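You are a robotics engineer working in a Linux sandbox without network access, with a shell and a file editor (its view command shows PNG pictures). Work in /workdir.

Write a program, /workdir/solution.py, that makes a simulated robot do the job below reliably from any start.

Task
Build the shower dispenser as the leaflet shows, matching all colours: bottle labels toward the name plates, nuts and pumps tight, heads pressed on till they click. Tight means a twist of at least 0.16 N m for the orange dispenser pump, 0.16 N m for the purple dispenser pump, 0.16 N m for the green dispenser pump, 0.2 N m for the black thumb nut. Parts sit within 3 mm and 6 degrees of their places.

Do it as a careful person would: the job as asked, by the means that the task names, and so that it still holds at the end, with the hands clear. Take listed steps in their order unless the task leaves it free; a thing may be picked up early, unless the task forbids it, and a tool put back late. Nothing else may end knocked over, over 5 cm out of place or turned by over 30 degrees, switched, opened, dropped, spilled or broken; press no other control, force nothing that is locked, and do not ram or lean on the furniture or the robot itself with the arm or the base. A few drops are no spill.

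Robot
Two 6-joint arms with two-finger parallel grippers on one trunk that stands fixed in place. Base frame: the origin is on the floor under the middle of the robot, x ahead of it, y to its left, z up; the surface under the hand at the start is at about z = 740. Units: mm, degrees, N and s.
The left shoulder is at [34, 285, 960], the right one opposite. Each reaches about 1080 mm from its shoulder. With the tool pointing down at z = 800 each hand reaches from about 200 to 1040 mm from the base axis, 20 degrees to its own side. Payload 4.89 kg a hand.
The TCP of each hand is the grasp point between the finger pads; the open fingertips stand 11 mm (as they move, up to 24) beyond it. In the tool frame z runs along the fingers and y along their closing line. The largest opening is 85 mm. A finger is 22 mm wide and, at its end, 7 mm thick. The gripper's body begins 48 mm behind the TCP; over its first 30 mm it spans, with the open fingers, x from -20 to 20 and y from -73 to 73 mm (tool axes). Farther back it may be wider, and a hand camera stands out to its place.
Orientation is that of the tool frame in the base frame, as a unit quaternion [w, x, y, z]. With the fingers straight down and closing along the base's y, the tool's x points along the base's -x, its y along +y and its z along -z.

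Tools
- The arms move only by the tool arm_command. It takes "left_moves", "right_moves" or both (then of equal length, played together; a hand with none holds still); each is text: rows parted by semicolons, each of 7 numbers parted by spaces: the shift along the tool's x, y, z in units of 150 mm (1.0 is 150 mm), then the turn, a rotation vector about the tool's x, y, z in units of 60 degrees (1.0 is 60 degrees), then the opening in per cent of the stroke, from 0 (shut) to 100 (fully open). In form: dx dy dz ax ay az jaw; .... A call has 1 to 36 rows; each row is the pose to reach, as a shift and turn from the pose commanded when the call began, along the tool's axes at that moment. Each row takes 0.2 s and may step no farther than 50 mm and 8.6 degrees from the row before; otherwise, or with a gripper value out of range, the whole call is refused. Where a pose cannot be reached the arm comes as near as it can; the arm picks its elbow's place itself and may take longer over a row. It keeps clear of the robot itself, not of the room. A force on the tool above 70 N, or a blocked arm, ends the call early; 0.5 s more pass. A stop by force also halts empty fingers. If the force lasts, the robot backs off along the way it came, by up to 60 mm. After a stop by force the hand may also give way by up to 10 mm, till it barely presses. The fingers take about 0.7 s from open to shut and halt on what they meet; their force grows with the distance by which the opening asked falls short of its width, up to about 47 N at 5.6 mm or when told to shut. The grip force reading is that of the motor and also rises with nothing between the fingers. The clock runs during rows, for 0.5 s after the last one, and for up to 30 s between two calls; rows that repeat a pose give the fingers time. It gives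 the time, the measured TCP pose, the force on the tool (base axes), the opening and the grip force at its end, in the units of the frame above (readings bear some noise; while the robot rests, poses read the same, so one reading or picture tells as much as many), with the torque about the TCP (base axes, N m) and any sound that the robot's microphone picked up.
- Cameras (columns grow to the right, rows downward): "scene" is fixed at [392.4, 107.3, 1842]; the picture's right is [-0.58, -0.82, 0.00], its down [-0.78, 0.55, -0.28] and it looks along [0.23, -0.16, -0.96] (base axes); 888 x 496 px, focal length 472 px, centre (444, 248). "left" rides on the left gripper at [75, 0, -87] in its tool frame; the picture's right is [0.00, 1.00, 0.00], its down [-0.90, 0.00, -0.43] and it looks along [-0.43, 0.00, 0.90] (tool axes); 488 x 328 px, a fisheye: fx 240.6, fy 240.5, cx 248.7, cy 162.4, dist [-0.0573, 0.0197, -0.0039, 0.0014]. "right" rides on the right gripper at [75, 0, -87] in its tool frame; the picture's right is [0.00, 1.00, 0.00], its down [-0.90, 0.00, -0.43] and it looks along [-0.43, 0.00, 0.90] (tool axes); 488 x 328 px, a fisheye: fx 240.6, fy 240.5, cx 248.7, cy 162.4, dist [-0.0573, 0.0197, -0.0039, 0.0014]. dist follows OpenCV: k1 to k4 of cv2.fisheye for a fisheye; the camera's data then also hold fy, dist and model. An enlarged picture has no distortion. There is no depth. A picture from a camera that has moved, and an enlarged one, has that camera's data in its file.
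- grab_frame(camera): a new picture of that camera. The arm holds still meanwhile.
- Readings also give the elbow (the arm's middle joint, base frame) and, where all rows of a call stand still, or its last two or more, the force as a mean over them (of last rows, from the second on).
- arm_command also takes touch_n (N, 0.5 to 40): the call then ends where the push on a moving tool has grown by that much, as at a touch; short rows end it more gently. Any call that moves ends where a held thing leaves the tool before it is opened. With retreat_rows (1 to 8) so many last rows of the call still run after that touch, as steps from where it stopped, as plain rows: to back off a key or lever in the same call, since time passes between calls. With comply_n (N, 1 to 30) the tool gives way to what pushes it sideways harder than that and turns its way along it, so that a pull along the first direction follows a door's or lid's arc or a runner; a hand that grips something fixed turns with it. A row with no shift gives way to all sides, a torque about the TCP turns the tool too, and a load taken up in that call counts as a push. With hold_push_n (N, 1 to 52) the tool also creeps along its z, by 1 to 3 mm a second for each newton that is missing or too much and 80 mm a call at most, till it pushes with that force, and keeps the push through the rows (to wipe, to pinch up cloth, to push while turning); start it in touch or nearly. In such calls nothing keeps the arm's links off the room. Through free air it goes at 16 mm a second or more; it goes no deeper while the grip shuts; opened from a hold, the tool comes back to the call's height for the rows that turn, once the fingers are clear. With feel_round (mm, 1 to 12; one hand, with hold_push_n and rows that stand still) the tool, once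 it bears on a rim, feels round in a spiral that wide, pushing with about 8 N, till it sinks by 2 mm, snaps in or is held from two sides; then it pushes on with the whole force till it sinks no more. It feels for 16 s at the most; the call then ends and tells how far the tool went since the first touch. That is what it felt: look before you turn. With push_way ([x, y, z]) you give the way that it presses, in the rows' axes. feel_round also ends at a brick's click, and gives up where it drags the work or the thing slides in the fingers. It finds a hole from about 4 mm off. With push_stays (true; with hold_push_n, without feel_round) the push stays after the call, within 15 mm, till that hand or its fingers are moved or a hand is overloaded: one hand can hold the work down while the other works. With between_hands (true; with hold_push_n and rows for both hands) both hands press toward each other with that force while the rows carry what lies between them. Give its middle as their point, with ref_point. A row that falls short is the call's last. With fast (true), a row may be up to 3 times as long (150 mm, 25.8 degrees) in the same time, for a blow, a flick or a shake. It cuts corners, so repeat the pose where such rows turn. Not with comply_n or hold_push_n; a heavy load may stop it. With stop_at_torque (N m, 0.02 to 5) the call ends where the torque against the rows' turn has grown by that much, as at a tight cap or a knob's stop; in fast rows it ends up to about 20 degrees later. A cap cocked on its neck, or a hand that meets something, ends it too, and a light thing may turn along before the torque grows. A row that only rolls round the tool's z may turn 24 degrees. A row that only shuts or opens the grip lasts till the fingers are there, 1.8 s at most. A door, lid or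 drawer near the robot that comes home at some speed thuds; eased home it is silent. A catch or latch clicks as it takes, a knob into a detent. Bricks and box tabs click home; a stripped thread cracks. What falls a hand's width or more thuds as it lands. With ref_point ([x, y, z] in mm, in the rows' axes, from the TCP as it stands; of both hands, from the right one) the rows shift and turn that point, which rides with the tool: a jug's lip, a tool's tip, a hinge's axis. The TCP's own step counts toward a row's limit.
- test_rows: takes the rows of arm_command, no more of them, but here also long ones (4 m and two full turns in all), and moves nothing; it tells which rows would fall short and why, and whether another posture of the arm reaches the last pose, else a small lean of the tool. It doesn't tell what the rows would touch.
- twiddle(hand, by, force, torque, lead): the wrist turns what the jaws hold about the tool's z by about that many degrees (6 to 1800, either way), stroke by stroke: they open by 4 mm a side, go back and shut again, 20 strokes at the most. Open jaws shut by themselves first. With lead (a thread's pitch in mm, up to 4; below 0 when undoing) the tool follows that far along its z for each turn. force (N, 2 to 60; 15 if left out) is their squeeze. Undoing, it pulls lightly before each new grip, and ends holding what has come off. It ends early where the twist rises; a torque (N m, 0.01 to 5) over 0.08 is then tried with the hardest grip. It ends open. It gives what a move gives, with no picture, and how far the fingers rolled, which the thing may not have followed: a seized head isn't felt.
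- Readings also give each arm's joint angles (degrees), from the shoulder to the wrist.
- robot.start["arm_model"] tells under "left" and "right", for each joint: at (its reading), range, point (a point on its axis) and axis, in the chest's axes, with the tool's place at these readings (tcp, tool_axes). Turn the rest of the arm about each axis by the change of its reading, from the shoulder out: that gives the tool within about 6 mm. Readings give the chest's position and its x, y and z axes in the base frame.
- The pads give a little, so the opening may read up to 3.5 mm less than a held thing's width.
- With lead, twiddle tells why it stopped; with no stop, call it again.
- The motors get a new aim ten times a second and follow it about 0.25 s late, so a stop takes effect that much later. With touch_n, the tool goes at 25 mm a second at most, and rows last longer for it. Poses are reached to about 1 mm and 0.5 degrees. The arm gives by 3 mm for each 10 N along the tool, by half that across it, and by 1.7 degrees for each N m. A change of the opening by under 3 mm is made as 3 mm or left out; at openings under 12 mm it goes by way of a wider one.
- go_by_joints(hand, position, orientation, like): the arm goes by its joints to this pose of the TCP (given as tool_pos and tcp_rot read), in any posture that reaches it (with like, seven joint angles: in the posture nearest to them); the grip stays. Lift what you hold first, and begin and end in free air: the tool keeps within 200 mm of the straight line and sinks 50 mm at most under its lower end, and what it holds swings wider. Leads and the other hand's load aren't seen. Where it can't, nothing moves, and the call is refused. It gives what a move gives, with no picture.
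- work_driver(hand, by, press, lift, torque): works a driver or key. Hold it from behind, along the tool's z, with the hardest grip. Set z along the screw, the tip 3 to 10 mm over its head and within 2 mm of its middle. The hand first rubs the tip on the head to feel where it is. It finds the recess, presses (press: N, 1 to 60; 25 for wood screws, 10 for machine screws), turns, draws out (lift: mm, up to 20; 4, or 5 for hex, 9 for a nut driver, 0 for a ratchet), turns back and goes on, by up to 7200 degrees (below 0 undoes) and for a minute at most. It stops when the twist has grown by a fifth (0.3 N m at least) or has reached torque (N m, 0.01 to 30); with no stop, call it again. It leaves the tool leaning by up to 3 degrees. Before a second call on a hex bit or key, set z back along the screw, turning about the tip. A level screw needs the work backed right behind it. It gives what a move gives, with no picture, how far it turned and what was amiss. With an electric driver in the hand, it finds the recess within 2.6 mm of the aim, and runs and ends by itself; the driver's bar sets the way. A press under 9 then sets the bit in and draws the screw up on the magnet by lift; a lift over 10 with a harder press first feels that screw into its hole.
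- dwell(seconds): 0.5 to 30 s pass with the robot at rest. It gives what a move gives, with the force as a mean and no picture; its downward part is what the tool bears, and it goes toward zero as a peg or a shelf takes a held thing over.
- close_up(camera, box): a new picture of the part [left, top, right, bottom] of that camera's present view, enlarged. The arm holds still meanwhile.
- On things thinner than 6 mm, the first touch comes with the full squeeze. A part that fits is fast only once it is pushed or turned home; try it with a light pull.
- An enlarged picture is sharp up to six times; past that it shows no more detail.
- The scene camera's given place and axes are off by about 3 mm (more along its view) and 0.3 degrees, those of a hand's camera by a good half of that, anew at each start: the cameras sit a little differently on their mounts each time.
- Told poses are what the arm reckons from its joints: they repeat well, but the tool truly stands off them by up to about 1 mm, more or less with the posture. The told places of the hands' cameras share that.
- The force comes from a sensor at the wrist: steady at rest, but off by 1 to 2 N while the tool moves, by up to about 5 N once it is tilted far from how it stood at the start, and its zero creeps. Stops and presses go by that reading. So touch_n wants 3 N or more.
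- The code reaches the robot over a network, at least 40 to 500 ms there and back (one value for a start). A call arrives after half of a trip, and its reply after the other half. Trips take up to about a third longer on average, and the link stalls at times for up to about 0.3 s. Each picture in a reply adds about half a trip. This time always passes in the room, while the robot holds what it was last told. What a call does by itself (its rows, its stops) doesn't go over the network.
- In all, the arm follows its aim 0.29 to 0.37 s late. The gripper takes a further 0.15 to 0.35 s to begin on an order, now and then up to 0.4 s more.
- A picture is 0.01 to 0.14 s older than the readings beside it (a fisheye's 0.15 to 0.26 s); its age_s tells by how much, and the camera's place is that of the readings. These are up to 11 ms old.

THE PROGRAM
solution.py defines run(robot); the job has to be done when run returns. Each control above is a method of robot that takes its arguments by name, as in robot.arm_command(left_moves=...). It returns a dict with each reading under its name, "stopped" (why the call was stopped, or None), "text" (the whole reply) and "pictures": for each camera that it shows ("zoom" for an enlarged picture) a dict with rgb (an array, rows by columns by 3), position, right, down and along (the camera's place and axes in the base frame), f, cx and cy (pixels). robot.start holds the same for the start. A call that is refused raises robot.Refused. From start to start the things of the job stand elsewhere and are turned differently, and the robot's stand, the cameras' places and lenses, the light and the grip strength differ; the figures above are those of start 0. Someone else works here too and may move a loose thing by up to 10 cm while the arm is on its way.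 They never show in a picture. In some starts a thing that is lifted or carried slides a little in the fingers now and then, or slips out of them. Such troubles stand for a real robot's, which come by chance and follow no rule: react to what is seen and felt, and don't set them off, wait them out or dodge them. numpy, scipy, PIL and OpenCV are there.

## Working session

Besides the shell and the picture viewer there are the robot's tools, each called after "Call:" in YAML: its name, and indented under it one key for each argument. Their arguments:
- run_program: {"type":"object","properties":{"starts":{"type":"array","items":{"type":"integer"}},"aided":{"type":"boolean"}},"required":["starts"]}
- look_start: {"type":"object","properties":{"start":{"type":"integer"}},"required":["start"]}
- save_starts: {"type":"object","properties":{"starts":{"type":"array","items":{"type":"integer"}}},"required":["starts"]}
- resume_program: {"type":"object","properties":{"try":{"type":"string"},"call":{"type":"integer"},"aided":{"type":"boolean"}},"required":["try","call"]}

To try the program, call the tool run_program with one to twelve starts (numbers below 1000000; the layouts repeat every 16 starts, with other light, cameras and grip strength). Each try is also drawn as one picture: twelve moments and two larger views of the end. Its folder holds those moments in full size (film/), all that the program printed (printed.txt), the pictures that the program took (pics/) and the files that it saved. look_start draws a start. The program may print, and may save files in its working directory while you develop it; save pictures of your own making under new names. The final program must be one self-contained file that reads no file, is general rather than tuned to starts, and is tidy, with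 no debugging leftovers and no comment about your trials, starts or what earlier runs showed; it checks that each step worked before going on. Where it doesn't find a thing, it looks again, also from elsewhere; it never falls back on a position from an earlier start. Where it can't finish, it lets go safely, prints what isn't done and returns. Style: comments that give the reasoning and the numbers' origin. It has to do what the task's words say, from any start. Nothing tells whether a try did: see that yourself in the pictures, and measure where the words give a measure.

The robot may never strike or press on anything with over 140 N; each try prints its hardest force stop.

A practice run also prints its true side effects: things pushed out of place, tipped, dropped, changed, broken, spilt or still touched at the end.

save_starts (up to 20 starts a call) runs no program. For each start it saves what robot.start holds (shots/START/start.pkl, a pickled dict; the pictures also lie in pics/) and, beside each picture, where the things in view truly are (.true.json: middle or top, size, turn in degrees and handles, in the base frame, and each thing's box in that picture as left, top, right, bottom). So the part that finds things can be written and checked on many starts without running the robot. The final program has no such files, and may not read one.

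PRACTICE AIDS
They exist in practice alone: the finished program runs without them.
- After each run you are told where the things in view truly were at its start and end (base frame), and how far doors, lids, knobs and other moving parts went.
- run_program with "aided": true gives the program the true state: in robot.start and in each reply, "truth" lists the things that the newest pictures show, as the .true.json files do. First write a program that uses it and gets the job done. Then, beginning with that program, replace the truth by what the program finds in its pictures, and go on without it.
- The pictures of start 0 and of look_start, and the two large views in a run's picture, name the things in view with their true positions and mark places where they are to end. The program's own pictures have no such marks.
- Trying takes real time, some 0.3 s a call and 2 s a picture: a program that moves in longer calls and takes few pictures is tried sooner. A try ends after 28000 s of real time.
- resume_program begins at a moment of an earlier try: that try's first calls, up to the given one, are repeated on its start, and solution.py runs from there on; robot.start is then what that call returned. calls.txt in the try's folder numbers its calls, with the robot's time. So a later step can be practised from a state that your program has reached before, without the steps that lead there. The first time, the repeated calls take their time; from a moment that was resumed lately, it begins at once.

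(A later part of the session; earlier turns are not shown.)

```bash
cd /workdir/dev; cat src/00_head.py src/10_shapes.py src/20_arm.py
```

```text
"""Builds the three-bottle shower dispenser of the leaflet.

Order of the leaflet: bottles, spacer tubes, lock bar, thumb nuts, pumps, heads.
Each part is found by fitting its shape to pictures of the hand cameras, gripped where the
hand has room, measured again in the fingers, fitted by touch and then checked.

Units: mm, degrees, N, N m. A pose is a 4 x 4 matrix in the robot's base frame.
"""
import collections
import contextlib
import copy
import functools
import heapq
import itertools
import re

import cv2
import numpy as np
from scipy.spatial.transform import Rotation


class Trouble(Exception):
    """A step did not work out; whoever catches it looks again and retries."""


# ---------------------------------------------------------------------------------------------
# Poses
# ---------------------------------------------------------------------------------------------

X, Y, Z = np.eye(3)
DOWN = np.diag([-1.0, 1.0, -1.0])  # fingers down, closing along y, camera on the robot's side


def vec(*values):
    return np.array(values, float)


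def norm(v):
    return float(np.linalg.norm(v))


def unit(v):
    return v / max(norm(v), 1e-9)


def wrap(angle, period=360.0):
    return (angle + period / 2) % period - period / 2


def turn(rotvec):
    """Rotation matrix of a rotation vector in degrees."""
    return cv2.Rodrigues(np.radians(np.asarray(rotvec, float)))[0]


def turn_of(R):
    """Rotation vector, in degrees, of a rotation matrix."""
    return np.degrees(Rotation.from_matrix(R).as_rotvec())


def swing(a, b):
    """The smallest turn (rotation vector) that takes the unit vector a to b."""
    axis = np.cross(a, b)
    angle = np.degrees(np.arctan2(norm(axis), a @ b))
    return angle * (unit(axis) if norm(axis) > 1e-9 else X)


def pose(p=(0, 0, 0), R=None):
    T = np.eye(4)
    T[:3, 3] = p
    if R is not None:
        T[:3, :3] = R
    return T


def upright(p, yaw=0.0):
    return pose(p, turn(yaw * Z))


def inverse(T):
    return pose(-T[:3, :3].T @ T[:3, 3], T[:3, :3].T)


def apply(T, points):
    return np.asarray(points, float) @ T[:3, :3].T + T[:3, 3]


def shifted(T, by):
    return pose(T[:3, 3] + by, T[:3, :3])


def at_height(T, z):
    return shifted(T, (z - T[2, 3]) * Z)


def tilt_of(T):
    """Angle between a thing's own z and the vertical."""
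    return float(np.degrees(np.arccos(np.clip(T[2, 2], -1, 1))))


def heading(v):
    return float(np.degrees(np.arctan2(v[1], v[0])))


def yaw_of(T):
    """Heading of a thing's own x once the thing is set upright the shortest way."""
    return heading(turn(swing(T[:3, 2], Z)) @ T[:3, 0])


def tool_down(p, yaw=0.0, lean=(0, 0, 0)):
    """A tool pose: fingers down, turned by yaw, then leant about a level rotation vector."""
    return pose(p, turn(lean) @ turn(yaw * Z) @ DOWN)


def yaw_and_lean(T):
    lean = swing(-Z, T[:3, 2])
    return heading(-(turn(-lean) @ T[:3, 0])), lean


# ---------------------------------------------------------------------------------------------
# Shapes. All sizes are measured on the kit, in pictures from known camera places.
# ---------------------------------------------------------------------------------------------

def box_distance(points, half, radius):
    """Signed distance of points from a centred box whose upright edges are rounded."""
    d = np.abs(points) - half
    x, y, z = d[..., 0] + radius, d[..., 1] + radius, d[..., 2]
    side = np.hypot(np.maximum(x, 0), np.maximum(y, 0)) + np.minimum(np.maximum(x, y), 0) - radius
    return np.hypot(np.maximum(side, 0), np.maximum(z, 0)) + np.minimum(np.maximum(side, z), 0)


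class Block:
    """A convex piece: a box whose upright edges are rounded (a cylinder, if fully so).

    bevel rounds off the (bottom, top) edges; it shows in pictures but is too small to count
    for collisions.
    """

    def __init__(self, x, y, z, radius=0.0, bevel=(0.0, 0.0)):
        self.centre = np.mean([x, y, z], axis=1)
        self.half = np.ptp(np.array([x, y, z], float), axis=1) / 2
        self.radius = radius
        self.slack = 0.15 + 0.5 * max(*bevel, radius if radius < self.half[0] else 0)
        steps = 1 if radius == 0 else 3 if radius < 3 else 8
        angles = np.radians([90 * (q + (i + 0.5) / steps) for q in range(4) for i in range(steps)])
        out = np.c_[np.cos(angles), np.sin(angles)]
        rim = self.centre[:2] + np.sign(out) * (self.half[:2] - radius) + out * radius
        rings = []
        for level, inward, size in ((min(z), 1, bevel[0]), (max(z), -1, bevel[1])):
            for a in np.radians([0, 45, 90] if size else [0]):
                height = level + inward * size * (1 - np.sin(a))
                rings.append(np.c_[rim - out * size * (1 - np.cos(a)), np.full(len(rim), height)])
        self.points = np.vstack(rings)

    def entry(self, eye, rays):
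        """After how many ray lengths each ray enters this piece; infinite if it misses.

        Eye and rays are in the owner's frame. The piece is shrunk a little, so that it does not
        hide its own edges.
        """
        start, half = eye - self.centre, self.half - self.slack
        rays = np.where(np.abs(rays) < 1e-9, 1e-9, rays)
        a, b = (-half - start) / rays, (half - start) / rays
        enter, leave = np.minimum(a, b).max(1), np.maximum(a, b).min(1)
        if self.radius >= self.half[0]:
            square = (rays[:, :2] ** 2).sum(1)
            mid = -(rays[:, :2] @ start[:2]) / square
            root = np.sqrt(np.maximum(mid ** 2 - (start[:2] @ start[:2] - half[0] ** 2) / square, 0))
            enter, leave = np.maximum(enter, mid - root), np.minimum(leave, mid + root)
        return np.where(leave > np.maximum(enter, 0), enter, np.inf)


def about(middle, half):
    return middle - half, middle + half


def rod(diameter, z, at=(0, 0), bevel=(0.0, 0.0)):
    r = diameter / 2
    return Block(about(at[0], r), about(at[1], r), z, r, bevel)


def ring(diameter, z, at=(0, 0), count=20):
    """A level circle as short segments."""
    a = np.linspace(0, 2 * np.pi, count + 1)
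    r = diameter / 2 / np.cos(np.pi / count)  # so that the segments' middles lie on the circle
    corners = np.c_[at[0] + r * np.cos(a), at[1] + r * np.sin(a), np.full(count + 1, z)]
    return np.stack([corners[:-1], corners[1:]], 1)


def trace(corners, z, step=6.0):
    """A level polyline as short segments."""
    segments = []
    for a, b in zip(corners, corners[1:]):
        ends = np.linspace((*a, z), (*b, z), int(norm(np.subtract(a, b)) / step) + 2)
        segments.append(np.stack([ends[:-1], ends[1:]], 1))
    return np.vstack(segments)


def oblong(x, y, z, step=6.0):
    return trace([(x[0], y[0]), (x[1], y[0]), (x[1], y[1]), (x[0], y[1]), (x[0], y[0])], z, step)


def skin(blocks, spacing):
    """Points spread over the blocks, to test them against obstacles."""
    points = []
    for b in blocks:
        axes = [np.linspace(c - h, c + h, int(2 * h / spacing) + 2) for c, h in zip(b.centre, b.half)]
        grid = np.stack(np.meshgrid(*axes), -1).reshape(-1, 3)
        depth = box_distance(grid - b.centre, b.half, b.radius)
        points.append(grid[(depth > -0.7 * spacing) & (depth < 0.01)])
        if b.radius:
            points.append(b.points[::2])
    return np.vstack(points)


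class Shape:
    """Convex blocks, of which some count as outline, and further sharp edges (marks)."""

    def __init__(self, blocks, marks=(), outlined=slice(None)):
        self.blocks, self.outlined = blocks, blocks[outlined]
        self.marks = np.vstack(marks) if marks else np.zeros((0, 2, 3))
        self.points = np.vstack([b.points for b in blocks])
        self.bulk = np.average([b.centre for b in blocks], 0, [b.half.prod() for b in blocks])
        self.radius = np.linalg.norm(self.points - self.bulk, axis=1).max()

    def skin(self):
        return skin(self.blocks, 12)


BAY_Y = (58.0, 0.0, -58.0)
STUD_Y = (104.0, -104.0)
PLATE_TOP, STUD_TOP = 5.0, 121.0

# A part's frame: z along its axis, up when fitted; x toward its label or nozzle.
# Its first block is the one that bears its colour.
BOTTLE = Shape([Block((-22, 22), (-22, 22), (0, 92), 3.5, (1.8, 0.3)),
                rod(22.5, (92, 120), bevel=(0, 1.6))], [ring(17, 120)])
SPACER = Shape([rod(15, (0, 95))], [ring(15, 95), ring(9.6, 95)])
BAR = Shape([Block((-20, 20), (-118, 118), (0, 8))],
            [oblong((-20, 20), (-118, 118), 8)] + [ring(24.8, 8, (0, y)) for y in BAY_Y]
            + [ring(9.6, 8, (0, y), 12) for y in STUD_Y], outlined=slice(0))
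NUT = Shape([rod(25.7, (3.8, 14)), rod(16.5, (0, 3.8))],
            [ring(25.7, 14), ring(9.5, 14, count=14), ring(9.5, 0, count=14), ring(16.5, 0)])
PUMP = Shape([rod(32.8, (0, 17)), rod(8, (17, 34), bevel=(0, 1.0)), rod(5, (-66, 0))],
             [ring(32.8, 17), ring(6, 34, count=12)])
HEAD = Shape([rod(21, (0, 19), bevel=(0, 2.2)),
              Block((9, 24.8), (-3.8, 3.8), (12.3, 18), 1.2, (1.2, 1.2))],
             [ring(18.1, 19), ring(20.8, 0), ring(10, 0, count=12)])

# The bracket's frame: origin under its middle, x away from the name plates, y along it.
BRACKET = Shape([rod(8, (PLATE_TOP, STUD_TOP), (0, y), (0, 1.2)) for y in STUD_Y]
                + [Block((-30, 30), (-118, 118), (0, PLATE_TOP)),
                   Block((-30, -23), (-87, 87), (PLATE_TOP, 22)),
                   Block((23, 30), (-87, 87), (PLATE_TOP, 34))],
                [ring(5.6, STUD_TOP, (0, y), 12) for y in STUD_Y]
                + [trace([(-29.3, 89 * s), (-29.3, 117.3 * s), (29.3, 117.3 * s), (29.3, 89 * s)],
                         PLATE_TOP, 4.0) for s in (1, -1)], outlined=slice(2))

# The parts board's frame: origin in the middle of its top, axes as the bracket's.
BOARD_HALF, BOARD_THICK = vec(165, 390), 9.0
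BRACKET_AT, BAR_AT = vec(45, 0, 0), vec(-95, 0, 12)
PEGS_AT = (vec(0, 230, 0), vec(0, 310, 0))
RACK_SEATS = [vec(110, y, 76) for y in (-214, -280, -346)]
BOARD = Shape([Block(about(0, BOARD_HALF[0]), about(0, BOARD_HALF[1]), (-BOARD_THICK, 0))],
              [oblong(about(0, BOARD_HALF[0]), about(0, BOARD_HALF[1]), 0, 15.0)], outlined=slice(0))
WOODWORK = Shape([Block(about(110, 22), about(-280, 98), (68, 76))]  # the rack for the pumps
                 + [Block(about(110, 22), about(y, 5), (0, 68)) for y in (-187, -373)]
                 + [Block(about(45 + x, 6), about(y, 15), (0, 6))  # the stops round the bracket
                    for x in (-37, 37) for y in (-99, 99)]
                 + [Block(about(45, 20), about(y, 6), (0, 6)) for y in (-125, 125)]
                 + [Block(about(-95, 25), about(y, 5), (0, 12)) for y in (-81, 81)]  # under the bar
                 + [rod(8, (0, 14), at[:2]) for at in PEGS_AT])
# The table ends 215 mm before the board's middle and 700 mm to either side, close to walls.
TABLE_FRONT, TABLE_SIDE = -215.0, 700.0
TABLE = Shape([Block((TABLE_FRONT, 620), about(0, TABLE_SIDE), (-BOARD_THICK - 100, -BOARD_THICK))])
WALLS = Shape([Block((-900, 900), (s * 735, s * 900), (-700, 900)) for s in (1, -1)]
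              + [Block((600, 900), (-900, 900), (-700, 900))])

# The leaflet is an A3 card that leans back by 27 degrees. Its frame: origin in the middle of its
# lower edge, x up the card, z out of its face.
LEAFLET = Shape([Block((0, 297), (-210, 210), (-4, 0))], [oblong((0, 297), (-210, 210), 0, 12.0)],
                outlined=slice(0))
LEAFLET_LEAN = turn(-63 * Y)
# The scene camera places it to about 15 mm.
LEAFLET_ROOM = Shape([Block((-20, 320), (-232, 232), (-60, 18))])


# The gripper, in its tool frame. The sizes are those of the robot's description.
CAMERA = pose((75, 0, -87), np.array([[0, 1, 0], [-0.9026, 0, -0.4305], [-0.4305, 0, 0.9026]]).T)
FULL_OPEN = 85.0


def tip_reach(opening):
    """How far the fingertips stand beyond the TCP: 11 mm open, 24 mm nearly shut.

    The fingers swing on 57 mm links, which stand straight at an opening of 11 mm.
    """
    return np.sqrt(57.4 ** 2 - (opening / 2 - 5.5) ** 2) - 32.9


def finger_blocks(opening):
    """Both fingers: tip, upper half of the pad and the links up to the gripper's body."""
    tip, y = tip_reach(opening), opening / 2
    blocks = []
    for s in (1, -1):
        blocks += [Block((-11, 11), (s * y, s * (y + 8)), (tip - 16, tip)),
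                   Block((-11, 11), (s * y, s * (y + 14)), (tip - 38, tip - 16)),
                   Block((-19, 19), (s * min(y + 3, 25), s * (y + 33)), (-48, tip - 38))]
    return blocks


HAND_BODY = [Block((-20, 20), (-73, 73), (-78, -48)), rod(80, (-150, -78)),
             Block((55, 98), (-22, 22), (-118, -72)), Block((35, 75), (-12, 12), (-135, -100))]


class Thing:
    """A shape at a pose."""

    def __init__(self, shape, T, colour=None):
        self.shape, self.T, self.colour = shape, T, colour

    def at(self, T):
        return Thing(self.shape, T, self.colour)

    @property
    def points(self):
        return apply(self.T, self.shape.points)

    @property
    def middle(self):
        return apply(self.T, self.shape.bulk)

    def entry(self, eye, rays):
        eye, rays = apply(inverse(self.T), eye), rays @ self.T[:3, :3]
        return np.min([b.entry(eye, rays) for b in self.shape.blocks], axis=0)


# ---------------------------------------------------------------------------------------------
# Arms
# ---------------------------------------------------------------------------------------------

# roll is the last joint's angle and balls are points along the links. spare tells how far the arm
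# is from its limits: 1 stands for 5 degrees at a joint, or 10 mm short of being stretched.
Posture = collections.namedtuple("Posture", "roll balls spare")
OUT_OF_REACH = Posture(0.0, None, -np.inf)


class Arm:
    """One arm: its kinematics, and moves given as poses in the base frame."""

    # Link lengths, read off arm_model: upper arm, forearm, sideways offset of the wrist,
    # wrist link, and from the wrist's crossing point to the TCP.
    UPPER, FORE, OFFSET, WRIST, HAND = 425.0, 392.0, 134.0, 100.0, 242.0
    ROLL_LIMIT = 168.0  # the last joint stops at 175

    def __init__(self, robot, side):
        self.robot, self.side = robot, side
        self.sign = 1 if side == "left" else -1
        model = robot.start["arm_model"][side]
        self.shoulder = vec(*robot.start["chest position"]) + model["point"][0]
        self.ranges = np.array(model["range"], float)
        self.lens = robot.start["pictures"][side]
        self.camera = Camera()
        self.heard = ""
        self.read(robot.start)
        self.jaw = min(self.width, FULL_OPEN)

    def read(self, reply):
        w, x, y, z = reply[self.side + "_tcp_rot"]
        self.T = pose(reply[self.side + "_tool_pos"], Rotation.from_quat([x, y, z, w]).as_matrix())
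        self.width = reply[self.side + "_gripper_width"]
        self.force = vec(*reply[self.side + "_ft_force"])
        self.torque = vec(*reply[self.side + "_ft_torque"])
        self.stopped, self.text = reply["stopped"], reply["text"]
        self.heard += "".join(line for line in self.text.split("\n") if line.startswith("heard"))

    def solve(self, T):
        """Inverse kinematics, elbow up."""
        z = T[:3, 2]
        crossing = T[:3, 3] - self.HAND * z
        reach = crossing - self.shoulder
        if norm(reach[:2]) < 2 * self.OFFSET:
            return OUT_OF_REACH
        bearing = np.radians(heading(reach)) + self.sign * np.arcsin(self.OFFSET / norm(reach[:2]))
        ahead = vec(np.cos(bearing), np.sin(bearing), 0)
        left = vec(-ahead[1], ahead[0], 0)
        link = unit(np.cross(z, left))
        wrist = crossing - self.WRIST * link + self.sign * self.OFFSET * left
        span = wrist - self.shoulder
        cosine = (span @ span - self.UPPER ** 2 - self.FORE ** 2) / (2 * self.UPPER * self.FORE)
        if abs(cosine) > 1:
            return OUT_OF_REACH
        bend = np.arccos(cosine)
        upper = (np.arctan2(span @ ahead, span[2])
                 - np.arctan2(self.FORE * np.sin(bend), self.UPPER + self.FORE * cosine))
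        pitch = upper + bend - np.arctan2(link @ ahead, link[2]) + np.pi / 2
        angles, (low, high) = np.degrees([upper, bend, pitch]), self.ranges[[1, 3, 4]].T
        spare = min(*(angles - low) / 5, *(high - angles) / 5, (1 - abs(cosine)) / 0.05,
                    (0.95 - abs(z @ left)) / 0.05)  # the last is the wrist's singularity
        elbow = self.shoulder + self.UPPER * (np.sin(upper) * ahead + np.cos(upper) * Z)
        corner = crossing - self.WRIST * link
        balls = [crossing + 70 * z, crossing, crossing - 25 * z, corner, corner - 25 * link,
                 *np.linspace(wrist, elbow, 5)]
        return Posture(np.degrees(np.arctan2(-T[:3, 1] @ link, -T[:3, 0] @ link)), np.array(balls), spare)

    def reaches(self, T):
        """Whether a pose is in reach, with enough to spare for later corrections."""
        posture = self.solve(T)
        return posture.spare > 1.2 and abs(posture.roll) < self.ROLL_LIMIT

    def line(self, start, end, step, angle, spare):
        """Poses along a straight line, or None. The hand turns the way that its roll allows."""
        (yaw0, lean0), (yaw1, lean1) = yaw_and_lean(start), yaw_and_lean(end)
        shift, short = end[:3, 3] - start[:3, 3], wrap(yaw1 - yaw0)
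        for spin in (short, short - np.copysign(360, short)):
            count = int(max(norm(shift) / step, (abs(spin) + norm(lean1 - lean0)) / angle)) + 1
            poses = [tool_down(start[:3, 3] + f * shift, yaw0 + f * spin, lean0 + f * (lean1 - lean0))
                     for f in np.arange(count + 1) / count]
            rolls, _, spares = zip(*map(self.solve, poses))
            rolls = np.abs(np.unwrap(rolls, period=360))
            # An arm that starts near a limit may go on, as long as it gets no nearer.
            if (min(spares) > min(spare, spares[0] - 0.1)
                    and rolls.max() < max(self.ROLL_LIMIT + 4, rolls[0] + 1)):
                return poses[1:]
        return None

    def call(self, control, **arguments):
        try:
            self.read(getattr(self.robot, control)(**arguments))
        except self.robot.Refused as refusal:
            raise Trouble(f"{control} was refused: {refusal}")

    def play(self, rows, **options):
        """Plays rows of (pose, opening). True if they all ran."""
        while rows:
            back, lines = inverse(self.T), []
            for T, jaw in rows[:36]:
                step = back @ T
                rotvec = turn_of(step[:3, :3])
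                if norm(rotvec) > 170:  # a rotation vector flips at half a turn
                    break
                numbers = [*step[:3, 3] / 150, *rotvec / 60, 100 * jaw / FULL_OPEN]
                lines.append(" ".join(f"{n:.5f}" for n in numbers))
                self.jaw = jaw
            self.call("arm_command", **{self.side + "_moves": ";".join(lines)}, **options)
            if self.stopped:
                return False
            rows = rows[len(lines):]
        return True

    def move(self, *goals, step=42.0, opening=None, **options):
        """Goes through the goals in straight lines. True if nothing stopped it.

        The arm follows about 0.35 s late, so two rows of rest at each goal keep it from
        cutting the corner. A new opening is taken up after the first goal.
        """
        rows, here, jaw = [], self.T, self.jaw
        for goal in goals:
            line = self.line(here, goal, step, 7.5, spare=0.1)
            if line is None:
                raise Trouble(f"the {self.side} arm cannot go that way")
            if goal is goals[-1] or not np.allclose(here, goal):
                rows += [(T, jaw) for T in line + [goal] * 2]
            here, jaw = goal, jaw if opening is None else opening
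        return self.play(rows, **options)

    def go(self, *goals, **options):
        """A move through free air, which has to arrive; what a push has left over is made up."""
        for way in (goals, goals[-1:]):
            if not self.move(*way, **options):
                raise Trouble(f"the {self.side} arm was stopped: {self.stopped}")
            off = inverse(goals[-1]) @ self.T
            if norm(off[:3, 3]) < 4 and norm(turn_of(off[:3, :3])) < 3:
                return
        raise Trouble(f"the {self.side} arm did not arrive")

    def set_jaw(self, opening):
        """A row that only works the grip lasts till the fingers are there."""
        self.play([(self.T, min(opening, FULL_OPEN))] * 2)

    def look(self, points):
        """An enlarged picture of these points by the hand's camera."""
        picture = self.robot.close_up(camera=self.side, box=zoom_box(self, points))["pictures"]["zoom"]
        return View(picture, self.camera, [Thing(Shape(finger_blocks(self.width) + HAND_BODY[:1]), self.T)])
```

```bash
cd /workdir/dev; cat src/30_view.py src/40_recognise.py
```

```text
# ---------------------------------------------------------------------------------------------
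# Pictures
# ---------------------------------------------------------------------------------------------

COLOURS = ("orange", "purple", "green")


def ramp(values, low, high):
    return np.clip((values - low) / (high - low), 0, 1)


def disc(size):
    size = 2 * int(max(size, 1) / 2) + 1
    return cv2.getStructuringElement(cv2.MORPH_ELLIPSE, (size, size))


def sample(image, uv):
    uv = uv.astype(np.float32)
    return cv2.remap(image, uv[..., 0], uv[..., 1], cv2.INTER_LINEAR, borderMode=cv2.BORDER_REPLICATE)


class Camera:
    """What is learnt about a camera: how it really sits, and how it renders the board's colour."""

    def __init__(self):
        self.error = np.eye(4)
        self.tint = vec(-0.11, -0.03)  # log(R/G) and log(B/G) of the board in white light


class View:
    """A picture without distortion, with its camera's pose."""

    def __init__(self, picture, camera, hand=()):
        self.camera, self.hand = camera, hand
        self.rgb = picture["rgb"].astype(np.float32)
        self.smooth = cv2.GaussianBlur(self.rgb, (0, 0), 0.8)
        self.size = vec(*self.rgb.shape[1::-1])
        self.f, self.centre = picture["f"], vec(picture["cx"], picture["cy"])
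        self.told = pose(picture["position"], np.array([picture[k] for k in ("right", "down", "along")]).T)
        logs = np.log(cv2.GaussianBlur(self.rgb, (0, 0), 1.3) + 8)
        self.chroma = logs[..., [0, 2]] - logs[..., [1]]
        self.light = logs.mean(2)
        self.paints, self.tones = {}, {}
        self.depth = np.full(self.light.shape, np.inf, np.float32)

    def behind(self, things):
        """This view with the hand and these things standing in it, where they may hide others."""
        view, cells = copy.copy(self), self.pixels(4)
        rays = self.ray(cells).reshape(-1, 3)
        depth = np.full(len(rays), np.inf)
        for thing in [*things, *self.hand]:
            uv = self.project(thing.points)
            if (uv.max(0) > 0).all() and (uv.min(0) < self.size).all():
                depth = np.minimum(depth, thing.entry(self.eye, rays))
        depth = cv2.erode(np.minimum(depth, 1e6).reshape(cells.shape[:2]).astype(np.float32), disc(3))
        view.depth = cv2.resize(depth, self.light.shape[::-1], interpolation=cv2.INTER_NEAREST)
        return view

    @property
    def T(self):
        return self.told @ self.camera.error

    @property
    def eye(self):
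        return self.T[:3, 3]

    def project(self, points):
        local = apply(inverse(self.T), points)
        return self.centre + self.f * local[..., :2] / np.maximum(local[..., 2:], 5.0)

    def scale(self, points):
        """Pixels to the millimetre at these points."""
        return self.f / np.maximum(self.distance(points), 5.0)

    def distance(self, points):
        return (points - self.eye) @ self.T[:3, 2]

    def pixels(self, cell=1):
        """The middles of the picture's pixels, or of square cells of them."""
        return np.stack(np.meshgrid(*(np.arange((cell - 1) / 2, n, cell) for n in self.size)), -1)

    def ray(self, uv):
        """Rays through pixels, each reaching 1 mm along the camera's axis."""
        return (uv - self.centre) / self.f @ self.T[:3, :2].T + self.T[:3, 2]

    def on_level(self, uv, z):
        ray = self.ray(uv)
        return self.eye + ray * (z - self.eye[2]) / np.minimum(ray[..., 2:], -0.01)

    def holds(self, uv, margin=3):
        return np.all((uv > margin) & (uv < self.size - 1 - margin), axis=-1)

    def shows(self, points):
        """Which points are in the picture, and not behind anything."""
        uv = self.project(points)
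        seen = self.holds(uv)
        u, v = uv[seen].round().astype(int).T
        seen[seen] = self.distance(points[seen]) < self.depth[v, u] + 4
        return seen

    def hidden(self, point):
        """A mask of what stands nearer than a point."""
        return self.depth < self.distance(point) - 4

    def tone(self, blur):
        """The blurred logarithm of the picture: differences in it don't depend on the light."""
        if blur not in self.tones:
            self.tones[blur] = cv2.GaussianBlur(np.log(self.rgb + 20), (0, 0), blur)
        return self.tones[blur]

    def draw(self, things, grow=0):
        """A mask of what the things cover."""
        mask = np.zeros(self.light.shape, np.uint8)
        for thing in things:
            for block in thing.shape.blocks:
                uv = np.clip(self.project(apply(thing.T, block.points)), -2e4, 2e4)
                cv2.fillConvexPoly(mask, cv2.convexHull((uv * 8).astype(np.int32)), 1, shift=3)
        return (cv2.dilate(mask, disc(2 * grow)) if grow else mask) > 0

    def paint(self, colour, scale):
        """How much each pixel looks like a part of this colour, from 0 to 1.

        Shadows and lamps move a colour along the warm axis only; across it lie green and purple.
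        Against the board's tint, warm is 0.3 for the table, 0.55 for wood and 0.8 and more for
        orange; magenta is -0.04 for the board and 0.07 for the table and a nut.
        """
        if colour not in self.paints:
            red, blue = np.moveaxis(self.chroma - self.camera.tint.astype(np.float32), 2, 0)
            warm, magenta = red - blue, red + 0.65 * blue
            lit = ramp(self.light, 2.7, 3.0)  # the colour of near black is noise
            if colour == "green":
                paint = ramp(-magenta, 0.12, 0.24) * ramp(-red, -0.1, 0.0) * lit
            elif colour == "purple":
                paint = ramp(magenta, 0.14, 0.28) * ramp(blue, 0.0, 0.12) * lit
            elif colour == "orange":
                paint = ramp(warm, 0.45, 0.72) * ramp(red, 0.12, 0.22) * lit
            else:
                # Darker than what lies around it, and neither board-green nor table-warm.
                span = 2 * int(20 * scale) + 1
                around = cv2.morphologyEx(self.light, cv2.MORPH_CLOSE, np.ones((span, span), np.uint8))
                dark = around - self.light
                grey = (ramp(magenta, -0.01, 0.03) * ramp(-magenta, -0.24, -0.16)
                        * ramp(0.1 * dark - warm, -0.26, -0.16))
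                paint = np.maximum(grey * ramp(dark, 0.06, 0.2),
                                   ramp(dark, 0.75, 1.0) * ramp(-warm, -0.45, -0.3) * ramp(-abs(magenta), -0.25, -0.15))
            self.paints[colour] = paint.astype(np.float32)
        return self.paints[colour]

    def blobs(self, colour, scale, ignore):
        """Patches of a colour: (middle in pixels, area in square mm, mask) for each."""
        mask = ((self.paint(colour, scale) > 0.5) & ~ignore).astype(np.uint8)
        mask = cv2.morphologyEx(mask, cv2.MORPH_CLOSE, disc(2 * scale))
        mask = cv2.morphologyEx(mask, cv2.MORPH_OPEN, disc(5 * scale))
        count, labels, stats, middles = cv2.connectedComponentsWithStats(mask)
        return [(middles[i], stats[i, cv2.CC_STAT_AREA] / scale ** 2, labels == i) for i in range(1, count)]


def zoom_box(arm, points):
    """The part of a hand camera's fisheye picture that holds these points."""
    local = apply(inverse(arm.T @ CAMERA), points)
    lens = arm.lens
    K = np.array([[lens["f"], 0, lens["cx"]], [0, lens["fy"], lens["cy"]], [0, 0, 1]])
    uv = cv2.fisheye.distortPoints((local[:, :2] / np.maximum(local[:, 2:], 1))[None], K,
                                   np.asarray(lens["dist"], float))[0]
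    size = vec(*lens["rgb"].shape[1::-1]) - 1
    middle = np.clip((uv.min(0) + uv.max(0)) / 2, 30, size - 30)
    half = np.maximum(np.ptp(uv, axis=0) / 2, 30)
    return [int(n) for n in (*np.maximum(middle - half, 0), *np.minimum(middle + half, size))]


# ---------------------------------------------------------------------------------------------
# Fitting a shape to pictures
# ---------------------------------------------------------------------------------------------

# The ways in which a fit may move a thing: columns of (shift, turn) in the base frame.
FREE = np.eye(6)
ON_TABLE = FREE[:, [0, 1, 5]]
LEVEL = FREE[:, [0, 1, 2, 5]]


def edges(thing, view, count=40):
    """Points on a thing's visible edges: in space, in the picture, their normals there, and
    whether they are on the outline of its coloured part (the normal then points outward)."""
    shape, points, along, hulls = thing.shape, [], [], []
    for block in shape.outlined:
        corners = apply(thing.T, block.points)
        uv = view.project(corners).astype(np.float32)
        loop = cv2.convexHull(uv, returnPoints=False)[:, 0]
        hulls.append(uv[loop])
        loop = np.append(loop, loop[0])
        steps = np.diff(uv[loop], axis=0)
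        way = np.append(0, np.cumsum(np.hypot(*steps.T)))
        at = (np.arange(count) + 0.5) * way[-1] / count
        i = np.searchsorted(way, at) - 1
        share = ((at - way[i]) / (way[i + 1] - way[i]))[:, None]
        points.append(corners[loop[i]] * (1 - share) + corners[loop[i + 1]] * share)
        along.append(steps[i])
    marks = apply(thing.T, shape.marks)
    points = np.vstack(points + [marks.mean(1)])
    along = np.vstack(along + [view.project(marks[:, 1]) - view.project(marks[:, 0])])
    normals = along[:, ::-1] * (1, -1) / np.maximum(np.hypot(*along.T), 1e-9)[:, None]
    uv = view.project(points)
    outer = np.arange(len(uv)) < count * (min(1, len(hulls)) if shape is PUMP else len(hulls))
    for hull in hulls:
        side = np.roll(hull, -1, axis=0) - hull
        offset = (uv + normals)[:, None] - hull
        outer &= (offset[..., 0] * side[:, 1] - offset[..., 1] * side[:, 0]).max(1) > 0
    seen = view.shows(points) & (thing.entry(view.eye, points - view.eye) > 1)
    return points[seen], uv[seen], normals[seen], outer[seen]


def edge_profiles(thing, view, width, rough):
    """How strong an edge lies at each offset (mm) across each of the thing's edge points.

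    rough goes by the colour mask alone, which draws a poor first guess in from farther away.
    """
    points, uv, normals, outer = edges(thing, view)
    if rough:
        points, uv, normals, outer = points[outer], uv[outer], normals[outer], outer[outer]
    if len(points) < 4:
        return None
    scale = float(view.scale(points).mean())
    pitch = max(0.7, width * scale / 14)
    steps = pitch * np.arange(-int(width * scale / pitch) - 2, int(width * scale / pitch) + 3)
    lines = uv[:, None] + steps[:, None] * normals[:, None]
    if thing.colour:
        paint = view.paint(thing.colour, scale)
        gap = max(pitch, 2.0) * normals[:, None]
        falls = (sample(paint, lines - gap) - sample(paint, lines + gap))[:, 1:-1]
    if rough:
        strength = np.maximum(falls, 0)
    else:
        beside = normals[:, None, ::-1] * (1.5, -1.5)
        tones = sum(sample(view.smooth, lines + k * beside) for k in (-1, 0, 1)) / 3
        slope = np.linalg.norm(tones[:, 2:] - tones[:, :-2], axis=2) / (2 * min(pitch, 1.5))
        slope /= tones.mean((1, 2))[:, None] + 20
        strength = slope / (slope + 0.06)  # a change of 6 % a pixel counts half
        if thing.colour:
            strength[outer] *= 0.55 + 0.45 * falls[outer]
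    return points, uv, normals, strength, steps[1:-1] / scale


def edge_equations(thing, view, width, rough):
    """For each edge found: its point, the way that moves it across, its offset and its weight."""
    profiles = edge_profiles(thing, view, width, rough)
    if profiles is None:
        return np.zeros((0, 3)), np.zeros((0, 3)), np.zeros(0), np.zeros(0)
    points, uv, normals, strength, offsets = profiles
    peaks = (strength[:, 1:-1] >= strength[:, :-2]) & (strength[:, 1:-1] >= strength[:, 2:])
    merit = peaks * strength[:, 1:-1] * np.exp(-(offsets[1:-1] / width) ** 2)
    rows, best = np.arange(len(points)), merit.argmax(1) + 1
    before, peak, after = (strength[rows, best + k] for k in (-1, 0, 1))
    shift = np.clip(0.5 * (before - after) / np.minimum(before - 2 * peak + after, -1e-6), -0.5, 0.5)
    found = offsets[best] + shift * (offsets[1] - offsets[0])
    across = np.c_[normals, -(normals * (uv - view.centre)).sum(1) / view.f] @ view.T[:3, :3].T
    return points, across, found, ramp(peak * (merit.max(1) > 0), 0.12, 0.6)


def moved(T, twist, pivot):
    """T after a small twist (shift, turn in radians) about a pivot."""
    R = turn(np.degrees(twist[3:]))
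    return pose(pivot + R @ (T[:3, 3] - pivot) + twist[:3], R @ T[:3, :3])


def robust_step(rows, found, weights, width, damping):
    """Least squares in which edges far from the others' consensus lose their say."""
    step, say = np.zeros(rows.shape[1]), weights
    for _ in range(4):
        step = np.linalg.solve(rows.T @ (rows * say[:, None]) + np.diag(damping), rows.T @ (say * found))
        say = weights / (1 + ((found - rows @ step) / (0.25 * width)) ** 2)
    return step


def fit(thing, views, ways, widths, rough=False):
    """Moves a thing till its edges lie on those in the views."""
    for width in widths:
        parts = [edge_equations(thing, view, width, rough) for view in views]
        points, across, found, weights = (np.concatenate(column) for column in zip(*parts))
        rows = np.c_[across, np.cross(points - thing.middle, across)] @ ways
        damping = 0.05 * (ways ** 2).T @ vec(1, 1, 1, 200, 200, 200)
        twist = ways @ robust_step(rows, found, weights, width, damping)
        thing = thing.at(moved(thing.T, twist, thing.middle))
    return thing


def support(thing, views):
    """The mean edge strength within half a millimetre of the thing's edges, from 0 to 1."""
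    values = []
    for view in views:
        profiles = edge_profiles(thing, view, 1.0, False)
        if profiles is not None:
            strength, offsets = profiles[3:]
            values.append(strength[:, np.abs(offsets) <= 0.5].max(1))
    return float(np.concatenate(values).mean()) if values else 0.0


def overlap(thing, views, patches):
    """Intersection over union of the thing's outline with its colour patch in each view."""
    both = either = 0
    for view, patch in zip(views, patches):
        drawn = view.draw([thing]) & ~view.hidden(thing.middle)
        both += np.count_nonzero(drawn & patch)
        either += np.count_nonzero(drawn | patch)
    return both / max(either, 1)


def slide(thing, views, reach, step):
    """The shift, within a reach along x, y and z, that puts a thing's edges on the strongest
    edges of the views. Gives the shifted thing and that strength."""
    spans = [step * np.arange(-int(r / step), int(r / step) + 1) for r in reach]
    shifts = np.stack(np.meshgrid(*spans), -1).reshape(-1, 3)
    total, count = np.zeros(len(shifts)), 0
    for view in views:
        points, _, normals, _ = edges(thing, view)
        if len(points) == 0:
            continue
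        blur = max(0.8, 0.4 * step * float(view.scale(thing.middle)))
        uv, tone = view.project(points[None] + shifts[:, None]), view.tone(round(blur))
        slope = np.linalg.norm(sample(tone, uv + blur * normals) - sample(tone, uv - blur * normals), axis=2)
        total += (slope / (slope + 0.15) * view.holds(uv)).sum(1)
        count += len(points)
    return thing.at(shifted(thing.T, shifts[total.argmax()])), total.max() / max(count, 1)


def calibrate(things, views, camera, widths):
    """Fits level things and, with them, the error of the camera that took all the views.

    Seen with the hand turned and leant several ways, a misplaced camera makes a thing seem to
    move; the one error that keeps it still is the camera's.
    """
    for width in widths:
        rows, found, weights = [], [], []
        for (k, thing), view in itertools.product(enumerate(things), views):
            points, across, offsets, weight = edge_equations(thing, view, width, False)
            row = np.zeros((len(points), 7 + 3 * len(things)))
            R = view.T[:3, :3]
            row[:, :6] = -np.c_[across @ R, np.cross(points - view.eye, across) @ R]
            row[:, 6] = across[:, 2]  # all stand on the same board
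            row[:, 7 + 3 * k:10 + 3 * k] = np.c_[across, np.cross(points - thing.middle, across)] @ ON_TABLE
            rows.append(row), found.append(offsets), weights.append(weight)
        damping = vec(0.3, 0.3, 0.3, 3e4, 3e4, 3e4, 0.05, *[0.05, 0.05, 100] * len(things))
        step = robust_step(np.vstack(rows), np.concatenate(found), np.concatenate(weights), width, damping)
        camera.error = camera.error @ pose(step[:3], turn(np.degrees(step[3:6])))
        things = [thing.at(moved(thing.T, ON_TABLE @ step[7 + 3 * k:10 + 3 * k] + FREE[2] * step[6], thing.middle))
                  for k, thing in enumerate(things)]
    return things


# ---------------------------------------------------------------------------------------------
# Telling how a part lies
# ---------------------------------------------------------------------------------------------

def attitudes(shape):
    """A spread of the ways in which a part can stand, lean or lie."""
    spins = range(0, 360, 45) if shape is HEAD else (0,)
    if shape is BOTTLE:
        standing = [turn(a * Z) for a in range(0, 90, 15)]
    else:
        standing = [turn(a * Z) @ turn(tilt * Y) for a in spins for tilt in (0, 180)]
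    tilts = {NUT: (20, 40, 60, 90, 135), HEAD: (45, 90)}.get(shape, (90,))
    step = 45 if shape is HEAD else 15
    return standing + [turn(a * Z) @ turn(tilt * Y) @ turn(spin * Z)
                       for a in range(0, 360, step) for tilt in tilts for spin in spins]


def crossing(views, pixels):
    """The point nearest to the rays through these pixels."""
    across = [np.eye(3) - np.outer(ray, ray) for ray in map(unit, map(View.ray, views, pixels))]
    return np.linalg.solve(sum(across), sum(a @ view.eye for a, view in zip(across, views)))


def patch_near(view, colour, point, size):
    """The patch of a colour at a point, with the pieces that a label or a gleam has cut off."""
    scale, uv = float(view.scale(point)), view.project(point)
    blobs = [b for b in view.blobs(colour, scale, view.hidden(point)) if norm(b[0] - uv) < size * scale]
    if not blobs:
        return None
    main = max(blobs, key=lambda b: b[1] / (1 + (norm(b[0] - uv) / (0.5 * size * scale)) ** 2))[2]
    near = cv2.dilate(main.astype(np.uint8), disc(6 * scale)) > 0
    return np.any([mask for _, _, mask in blobs if (mask & near).any()], axis=0)


CLOSING_IN = (3, 3, 2, 2, 1.5, 1.2, 1, 1)  # how far off, in mm, edges are sought in each round


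def resting(shape, R, point, level):
    """The pose in which a shape, turned by R, rests on a level with its middle over a point."""
    return pose((*(point - R @ shape.bulk)[:2], level - (shape.points @ R[2]).min()), R)


def plain_to_see(thing, views):
    """Whether a thing's edges, and its colour if it has one, show where they should.

    Right fits have a support of 0.55 to 0.85 in each view. Print and clutter give as much at
    times, but not the colour; that may in turn be lost to a gleam in one of the views.
    """
    supports = [s for s in (support(thing, [view]) for view in views) if s > 0] or [0]
    if min(supports) < 0.42 or np.mean(supports) < 0.5:
        return False
    paints = [paint_on(thing, view) for view in views] if thing.colour else [1]
    return np.mean([p for p in paints if p is not None] or [0]) > 0.45


def recognise(shape, colour, views, near, levels):
    """The pose of a part near a point, from two or more views, or None.

    levels are the heights of the board and the table.
    """
    patches = [patch_near(view, colour, near, shape.radius + 25) for view in views]
    if any(patch is None for patch in patches):
        return None
    middle = crossing(views, [np.argwhere(p).mean(0)[::-1] for p in patches])
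    guesses = [Thing(shape, pose(middle - R @ shape.bulk, R), colour) for R in attitudes(shape)]
    if colour in COLOURS:
        guesses.sort(key=lambda guess: -overlap(guess, views, patches))
        wide = 0.15 * shape.radius + 2
        guesses = [fit(g, views, FREE, wide * vec(1, 1, 0.7, 0.5), rough=True) for g in guesses[:16]]
    else:  # a black part's patch takes in its shadow, so go by the edges alone
        flat = [Thing(shape, resting(shape, turn(tilt * Y), middle, level), colour)
                for tilt in (0, 180) for level in levels]
        slid = [slide(g, views, (4.5, 4.5, 9), 1.5) for g in guesses]
        slid += [slide(g, views, (12, 12, 0), 1.0) for g in flat]
        guesses = [guess for guess, _ in sorted(slid, key=lambda s: -s[1])[:16]]
    guesses = [fit(guess, views, FREE, CLOSING_IN) for guess in guesses]
    guesses = [g for g in guesses if g.points[:, 2].min() > min(levels) - 4 and plain_to_see(g, views)
               and overlap(g, views, patches) > (0.55 if colour in COLOURS else 0.3)]
    return max(guesses, key=lambda g: support(g, views) + 0.2 * overlap(g, views, patches), default=None)


def paint_on(thing, view):
    """How much of the thing's colour shows where it should be; None if that place is hidden."""
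    body = Thing(Shape(thing.shape.blocks[:1]), thing.T)
    drawn = view.draw([body])
    seen = drawn & ~view.hidden(thing.middle)
    if not view.holds(view.project(body.points)).all() or seen.sum() <= 0.5 * drawn.sum():
        return None
    return float(view.paint(thing.colour, float(view.scale(thing.middle)))[seen].mean())


def nut_likeness(view, mask, point):
    """Above 0 for a dark patch that could be a nut: solid, and sharp-edged unlike a shadow."""
    scale = float(view.scale(point))
    solid = cv2.morphologyEx(mask.astype(np.uint8), cv2.MORPH_OPEN, disc(10 * scale)) > 0
    if not 150 < solid.sum() / scale ** 2 < 1600:
        return 0.0
    middle = view.on_level(np.argwhere(solid).mean(0)[::-1], point[2])
    lying = [np.eye(3)] + [turn(a * Z) @ turn(80 * Y) for a in range(0, 360, 30)]
    sharpness = max(slide(Thing(NUT, pose(middle - R @ NUT.bulk, R)), [view], (5, 5, 0), 1.0)[1] for R in lying)
    return 100 * (sharpness - 0.4)


def label_signs(bottle, views):
    """For each of a bottle's four sides, the jump in colour at the upper and lower edges of
    where a label would be (79 and 28 mm up); None for a side that is not in sight."""
    signs = []
    for quarter in range(4):
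        side, jumps = bottle.T @ upright((0, 0, 0), 90 * quarter), []
        for view, (on, off) in itertools.product(views, ((75, 84), (33, 22))):
            on, off = (apply(side, [(22, y, z) for y in range(-14, 15, 2)]) for z in (on, off))
            seen = view.shows(on) & view.shows(off)
            if unit(view.eye - on[7]) @ side[:3, 0] > 0.2 and seen.sum() > 7:
                on, off = (sample(view.chroma, view.project(p[seen])[None])[0] for p in (on, off))
                jumps.append(np.median(np.linalg.norm(on - off, axis=1)))
        signs.append(float(np.mean(jumps)) if len(jumps) > 1 else None)
    return signs


def plate_colours(bracket, view):
    """The colours of the name plates, bay by bay."""
    shares = {}
    for y, colour in itertools.product(BAY_Y, COLOURS):
        points = apply(bracket.T, [(-30, y + dy, z) for dy in range(-22, 23, 2) for z in (9, 11, 13, 15, 17)])
        shares[y, colour] = sample(view.paint(colour, 1.0), view.project(points)[None]).mean()
    return max(itertools.permutations(COLOURS), key=lambda order: sum(shares[key] for key in zip(BAY_Y, order)))


def find_board(view, level):
    """The board's pose from a wide view, or None: an oblong of its size that is less red than
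    the table round it, with the bright bar and bracket on it."""
    cell = 5.0
    x, y = np.meshgrid(np.arange(200, 1150, cell), np.arange(-800, 800, cell), indexing="ij")
    uv = view.project(np.stack([x, y, np.full_like(x, level)], -1))
    red, light = sample(view.chroma[..., 0], uv), sample(view.light, uv)
    red = np.clip(red - np.percentile(red, 60), -0.2, 0.0)
    light = np.clip(light - cv2.medianBlur((light * 40).astype(np.uint8), 31) / np.float32(40), 0.0, 0.4)
    offsets = np.stack(np.meshgrid(np.arange(-330, 331, cell), np.arange(-470, 471, cell), indexing="ij"), -1)

    def rise(image, yaw, middle, half):
        beyond = (np.abs(offsets @ turn(yaw * Z)[:2, :2] - middle[:2]) - half).max(2)
        outside, inside = (beyond > 0) & (beyond < 25), (beyond < 0) & (beyond > -25)
        return cv2.filter2D(image, -1, (inside / inside.sum() - outside / outside.sum()).astype(np.float32))

    yaws = range(-16, 17, 2)
    scores = np.array([0.2 * (rise(light, yaw, BAR_AT, (20, 118)) + rise(light, yaw, BRACKET_AT, (30, 118)))
                       - rise(red, yaw, np.zeros(3), BOARD_HALF) for yaw in yaws])
    k, i, j = np.unravel_index(scores.argmax(), scores.shape)
    if scores.max() < 0.08:
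        return None
    return fit(Thing(BOARD, upright((x[i, j], y[i, j], level), yaws[k])), [view], ON_TABLE, (12, 9, 6, 5)).T


def find_leaflet(view, board):
    """The room that the leaflet takes up, behind the board."""
    guesses = [Thing(LEAFLET, board @ upright((260, 0, -BOARD_THICK), yaw) @ pose(R=LEAFLET_LEAN))
               for yaw in range(-20, 21, 4)]
    card = max((slide(guess, [view], (90, 180, 0), 6) for guess in guesses), key=lambda s: s[1])[0]
    return Thing(LEAFLET_ROOM, card.T)
```

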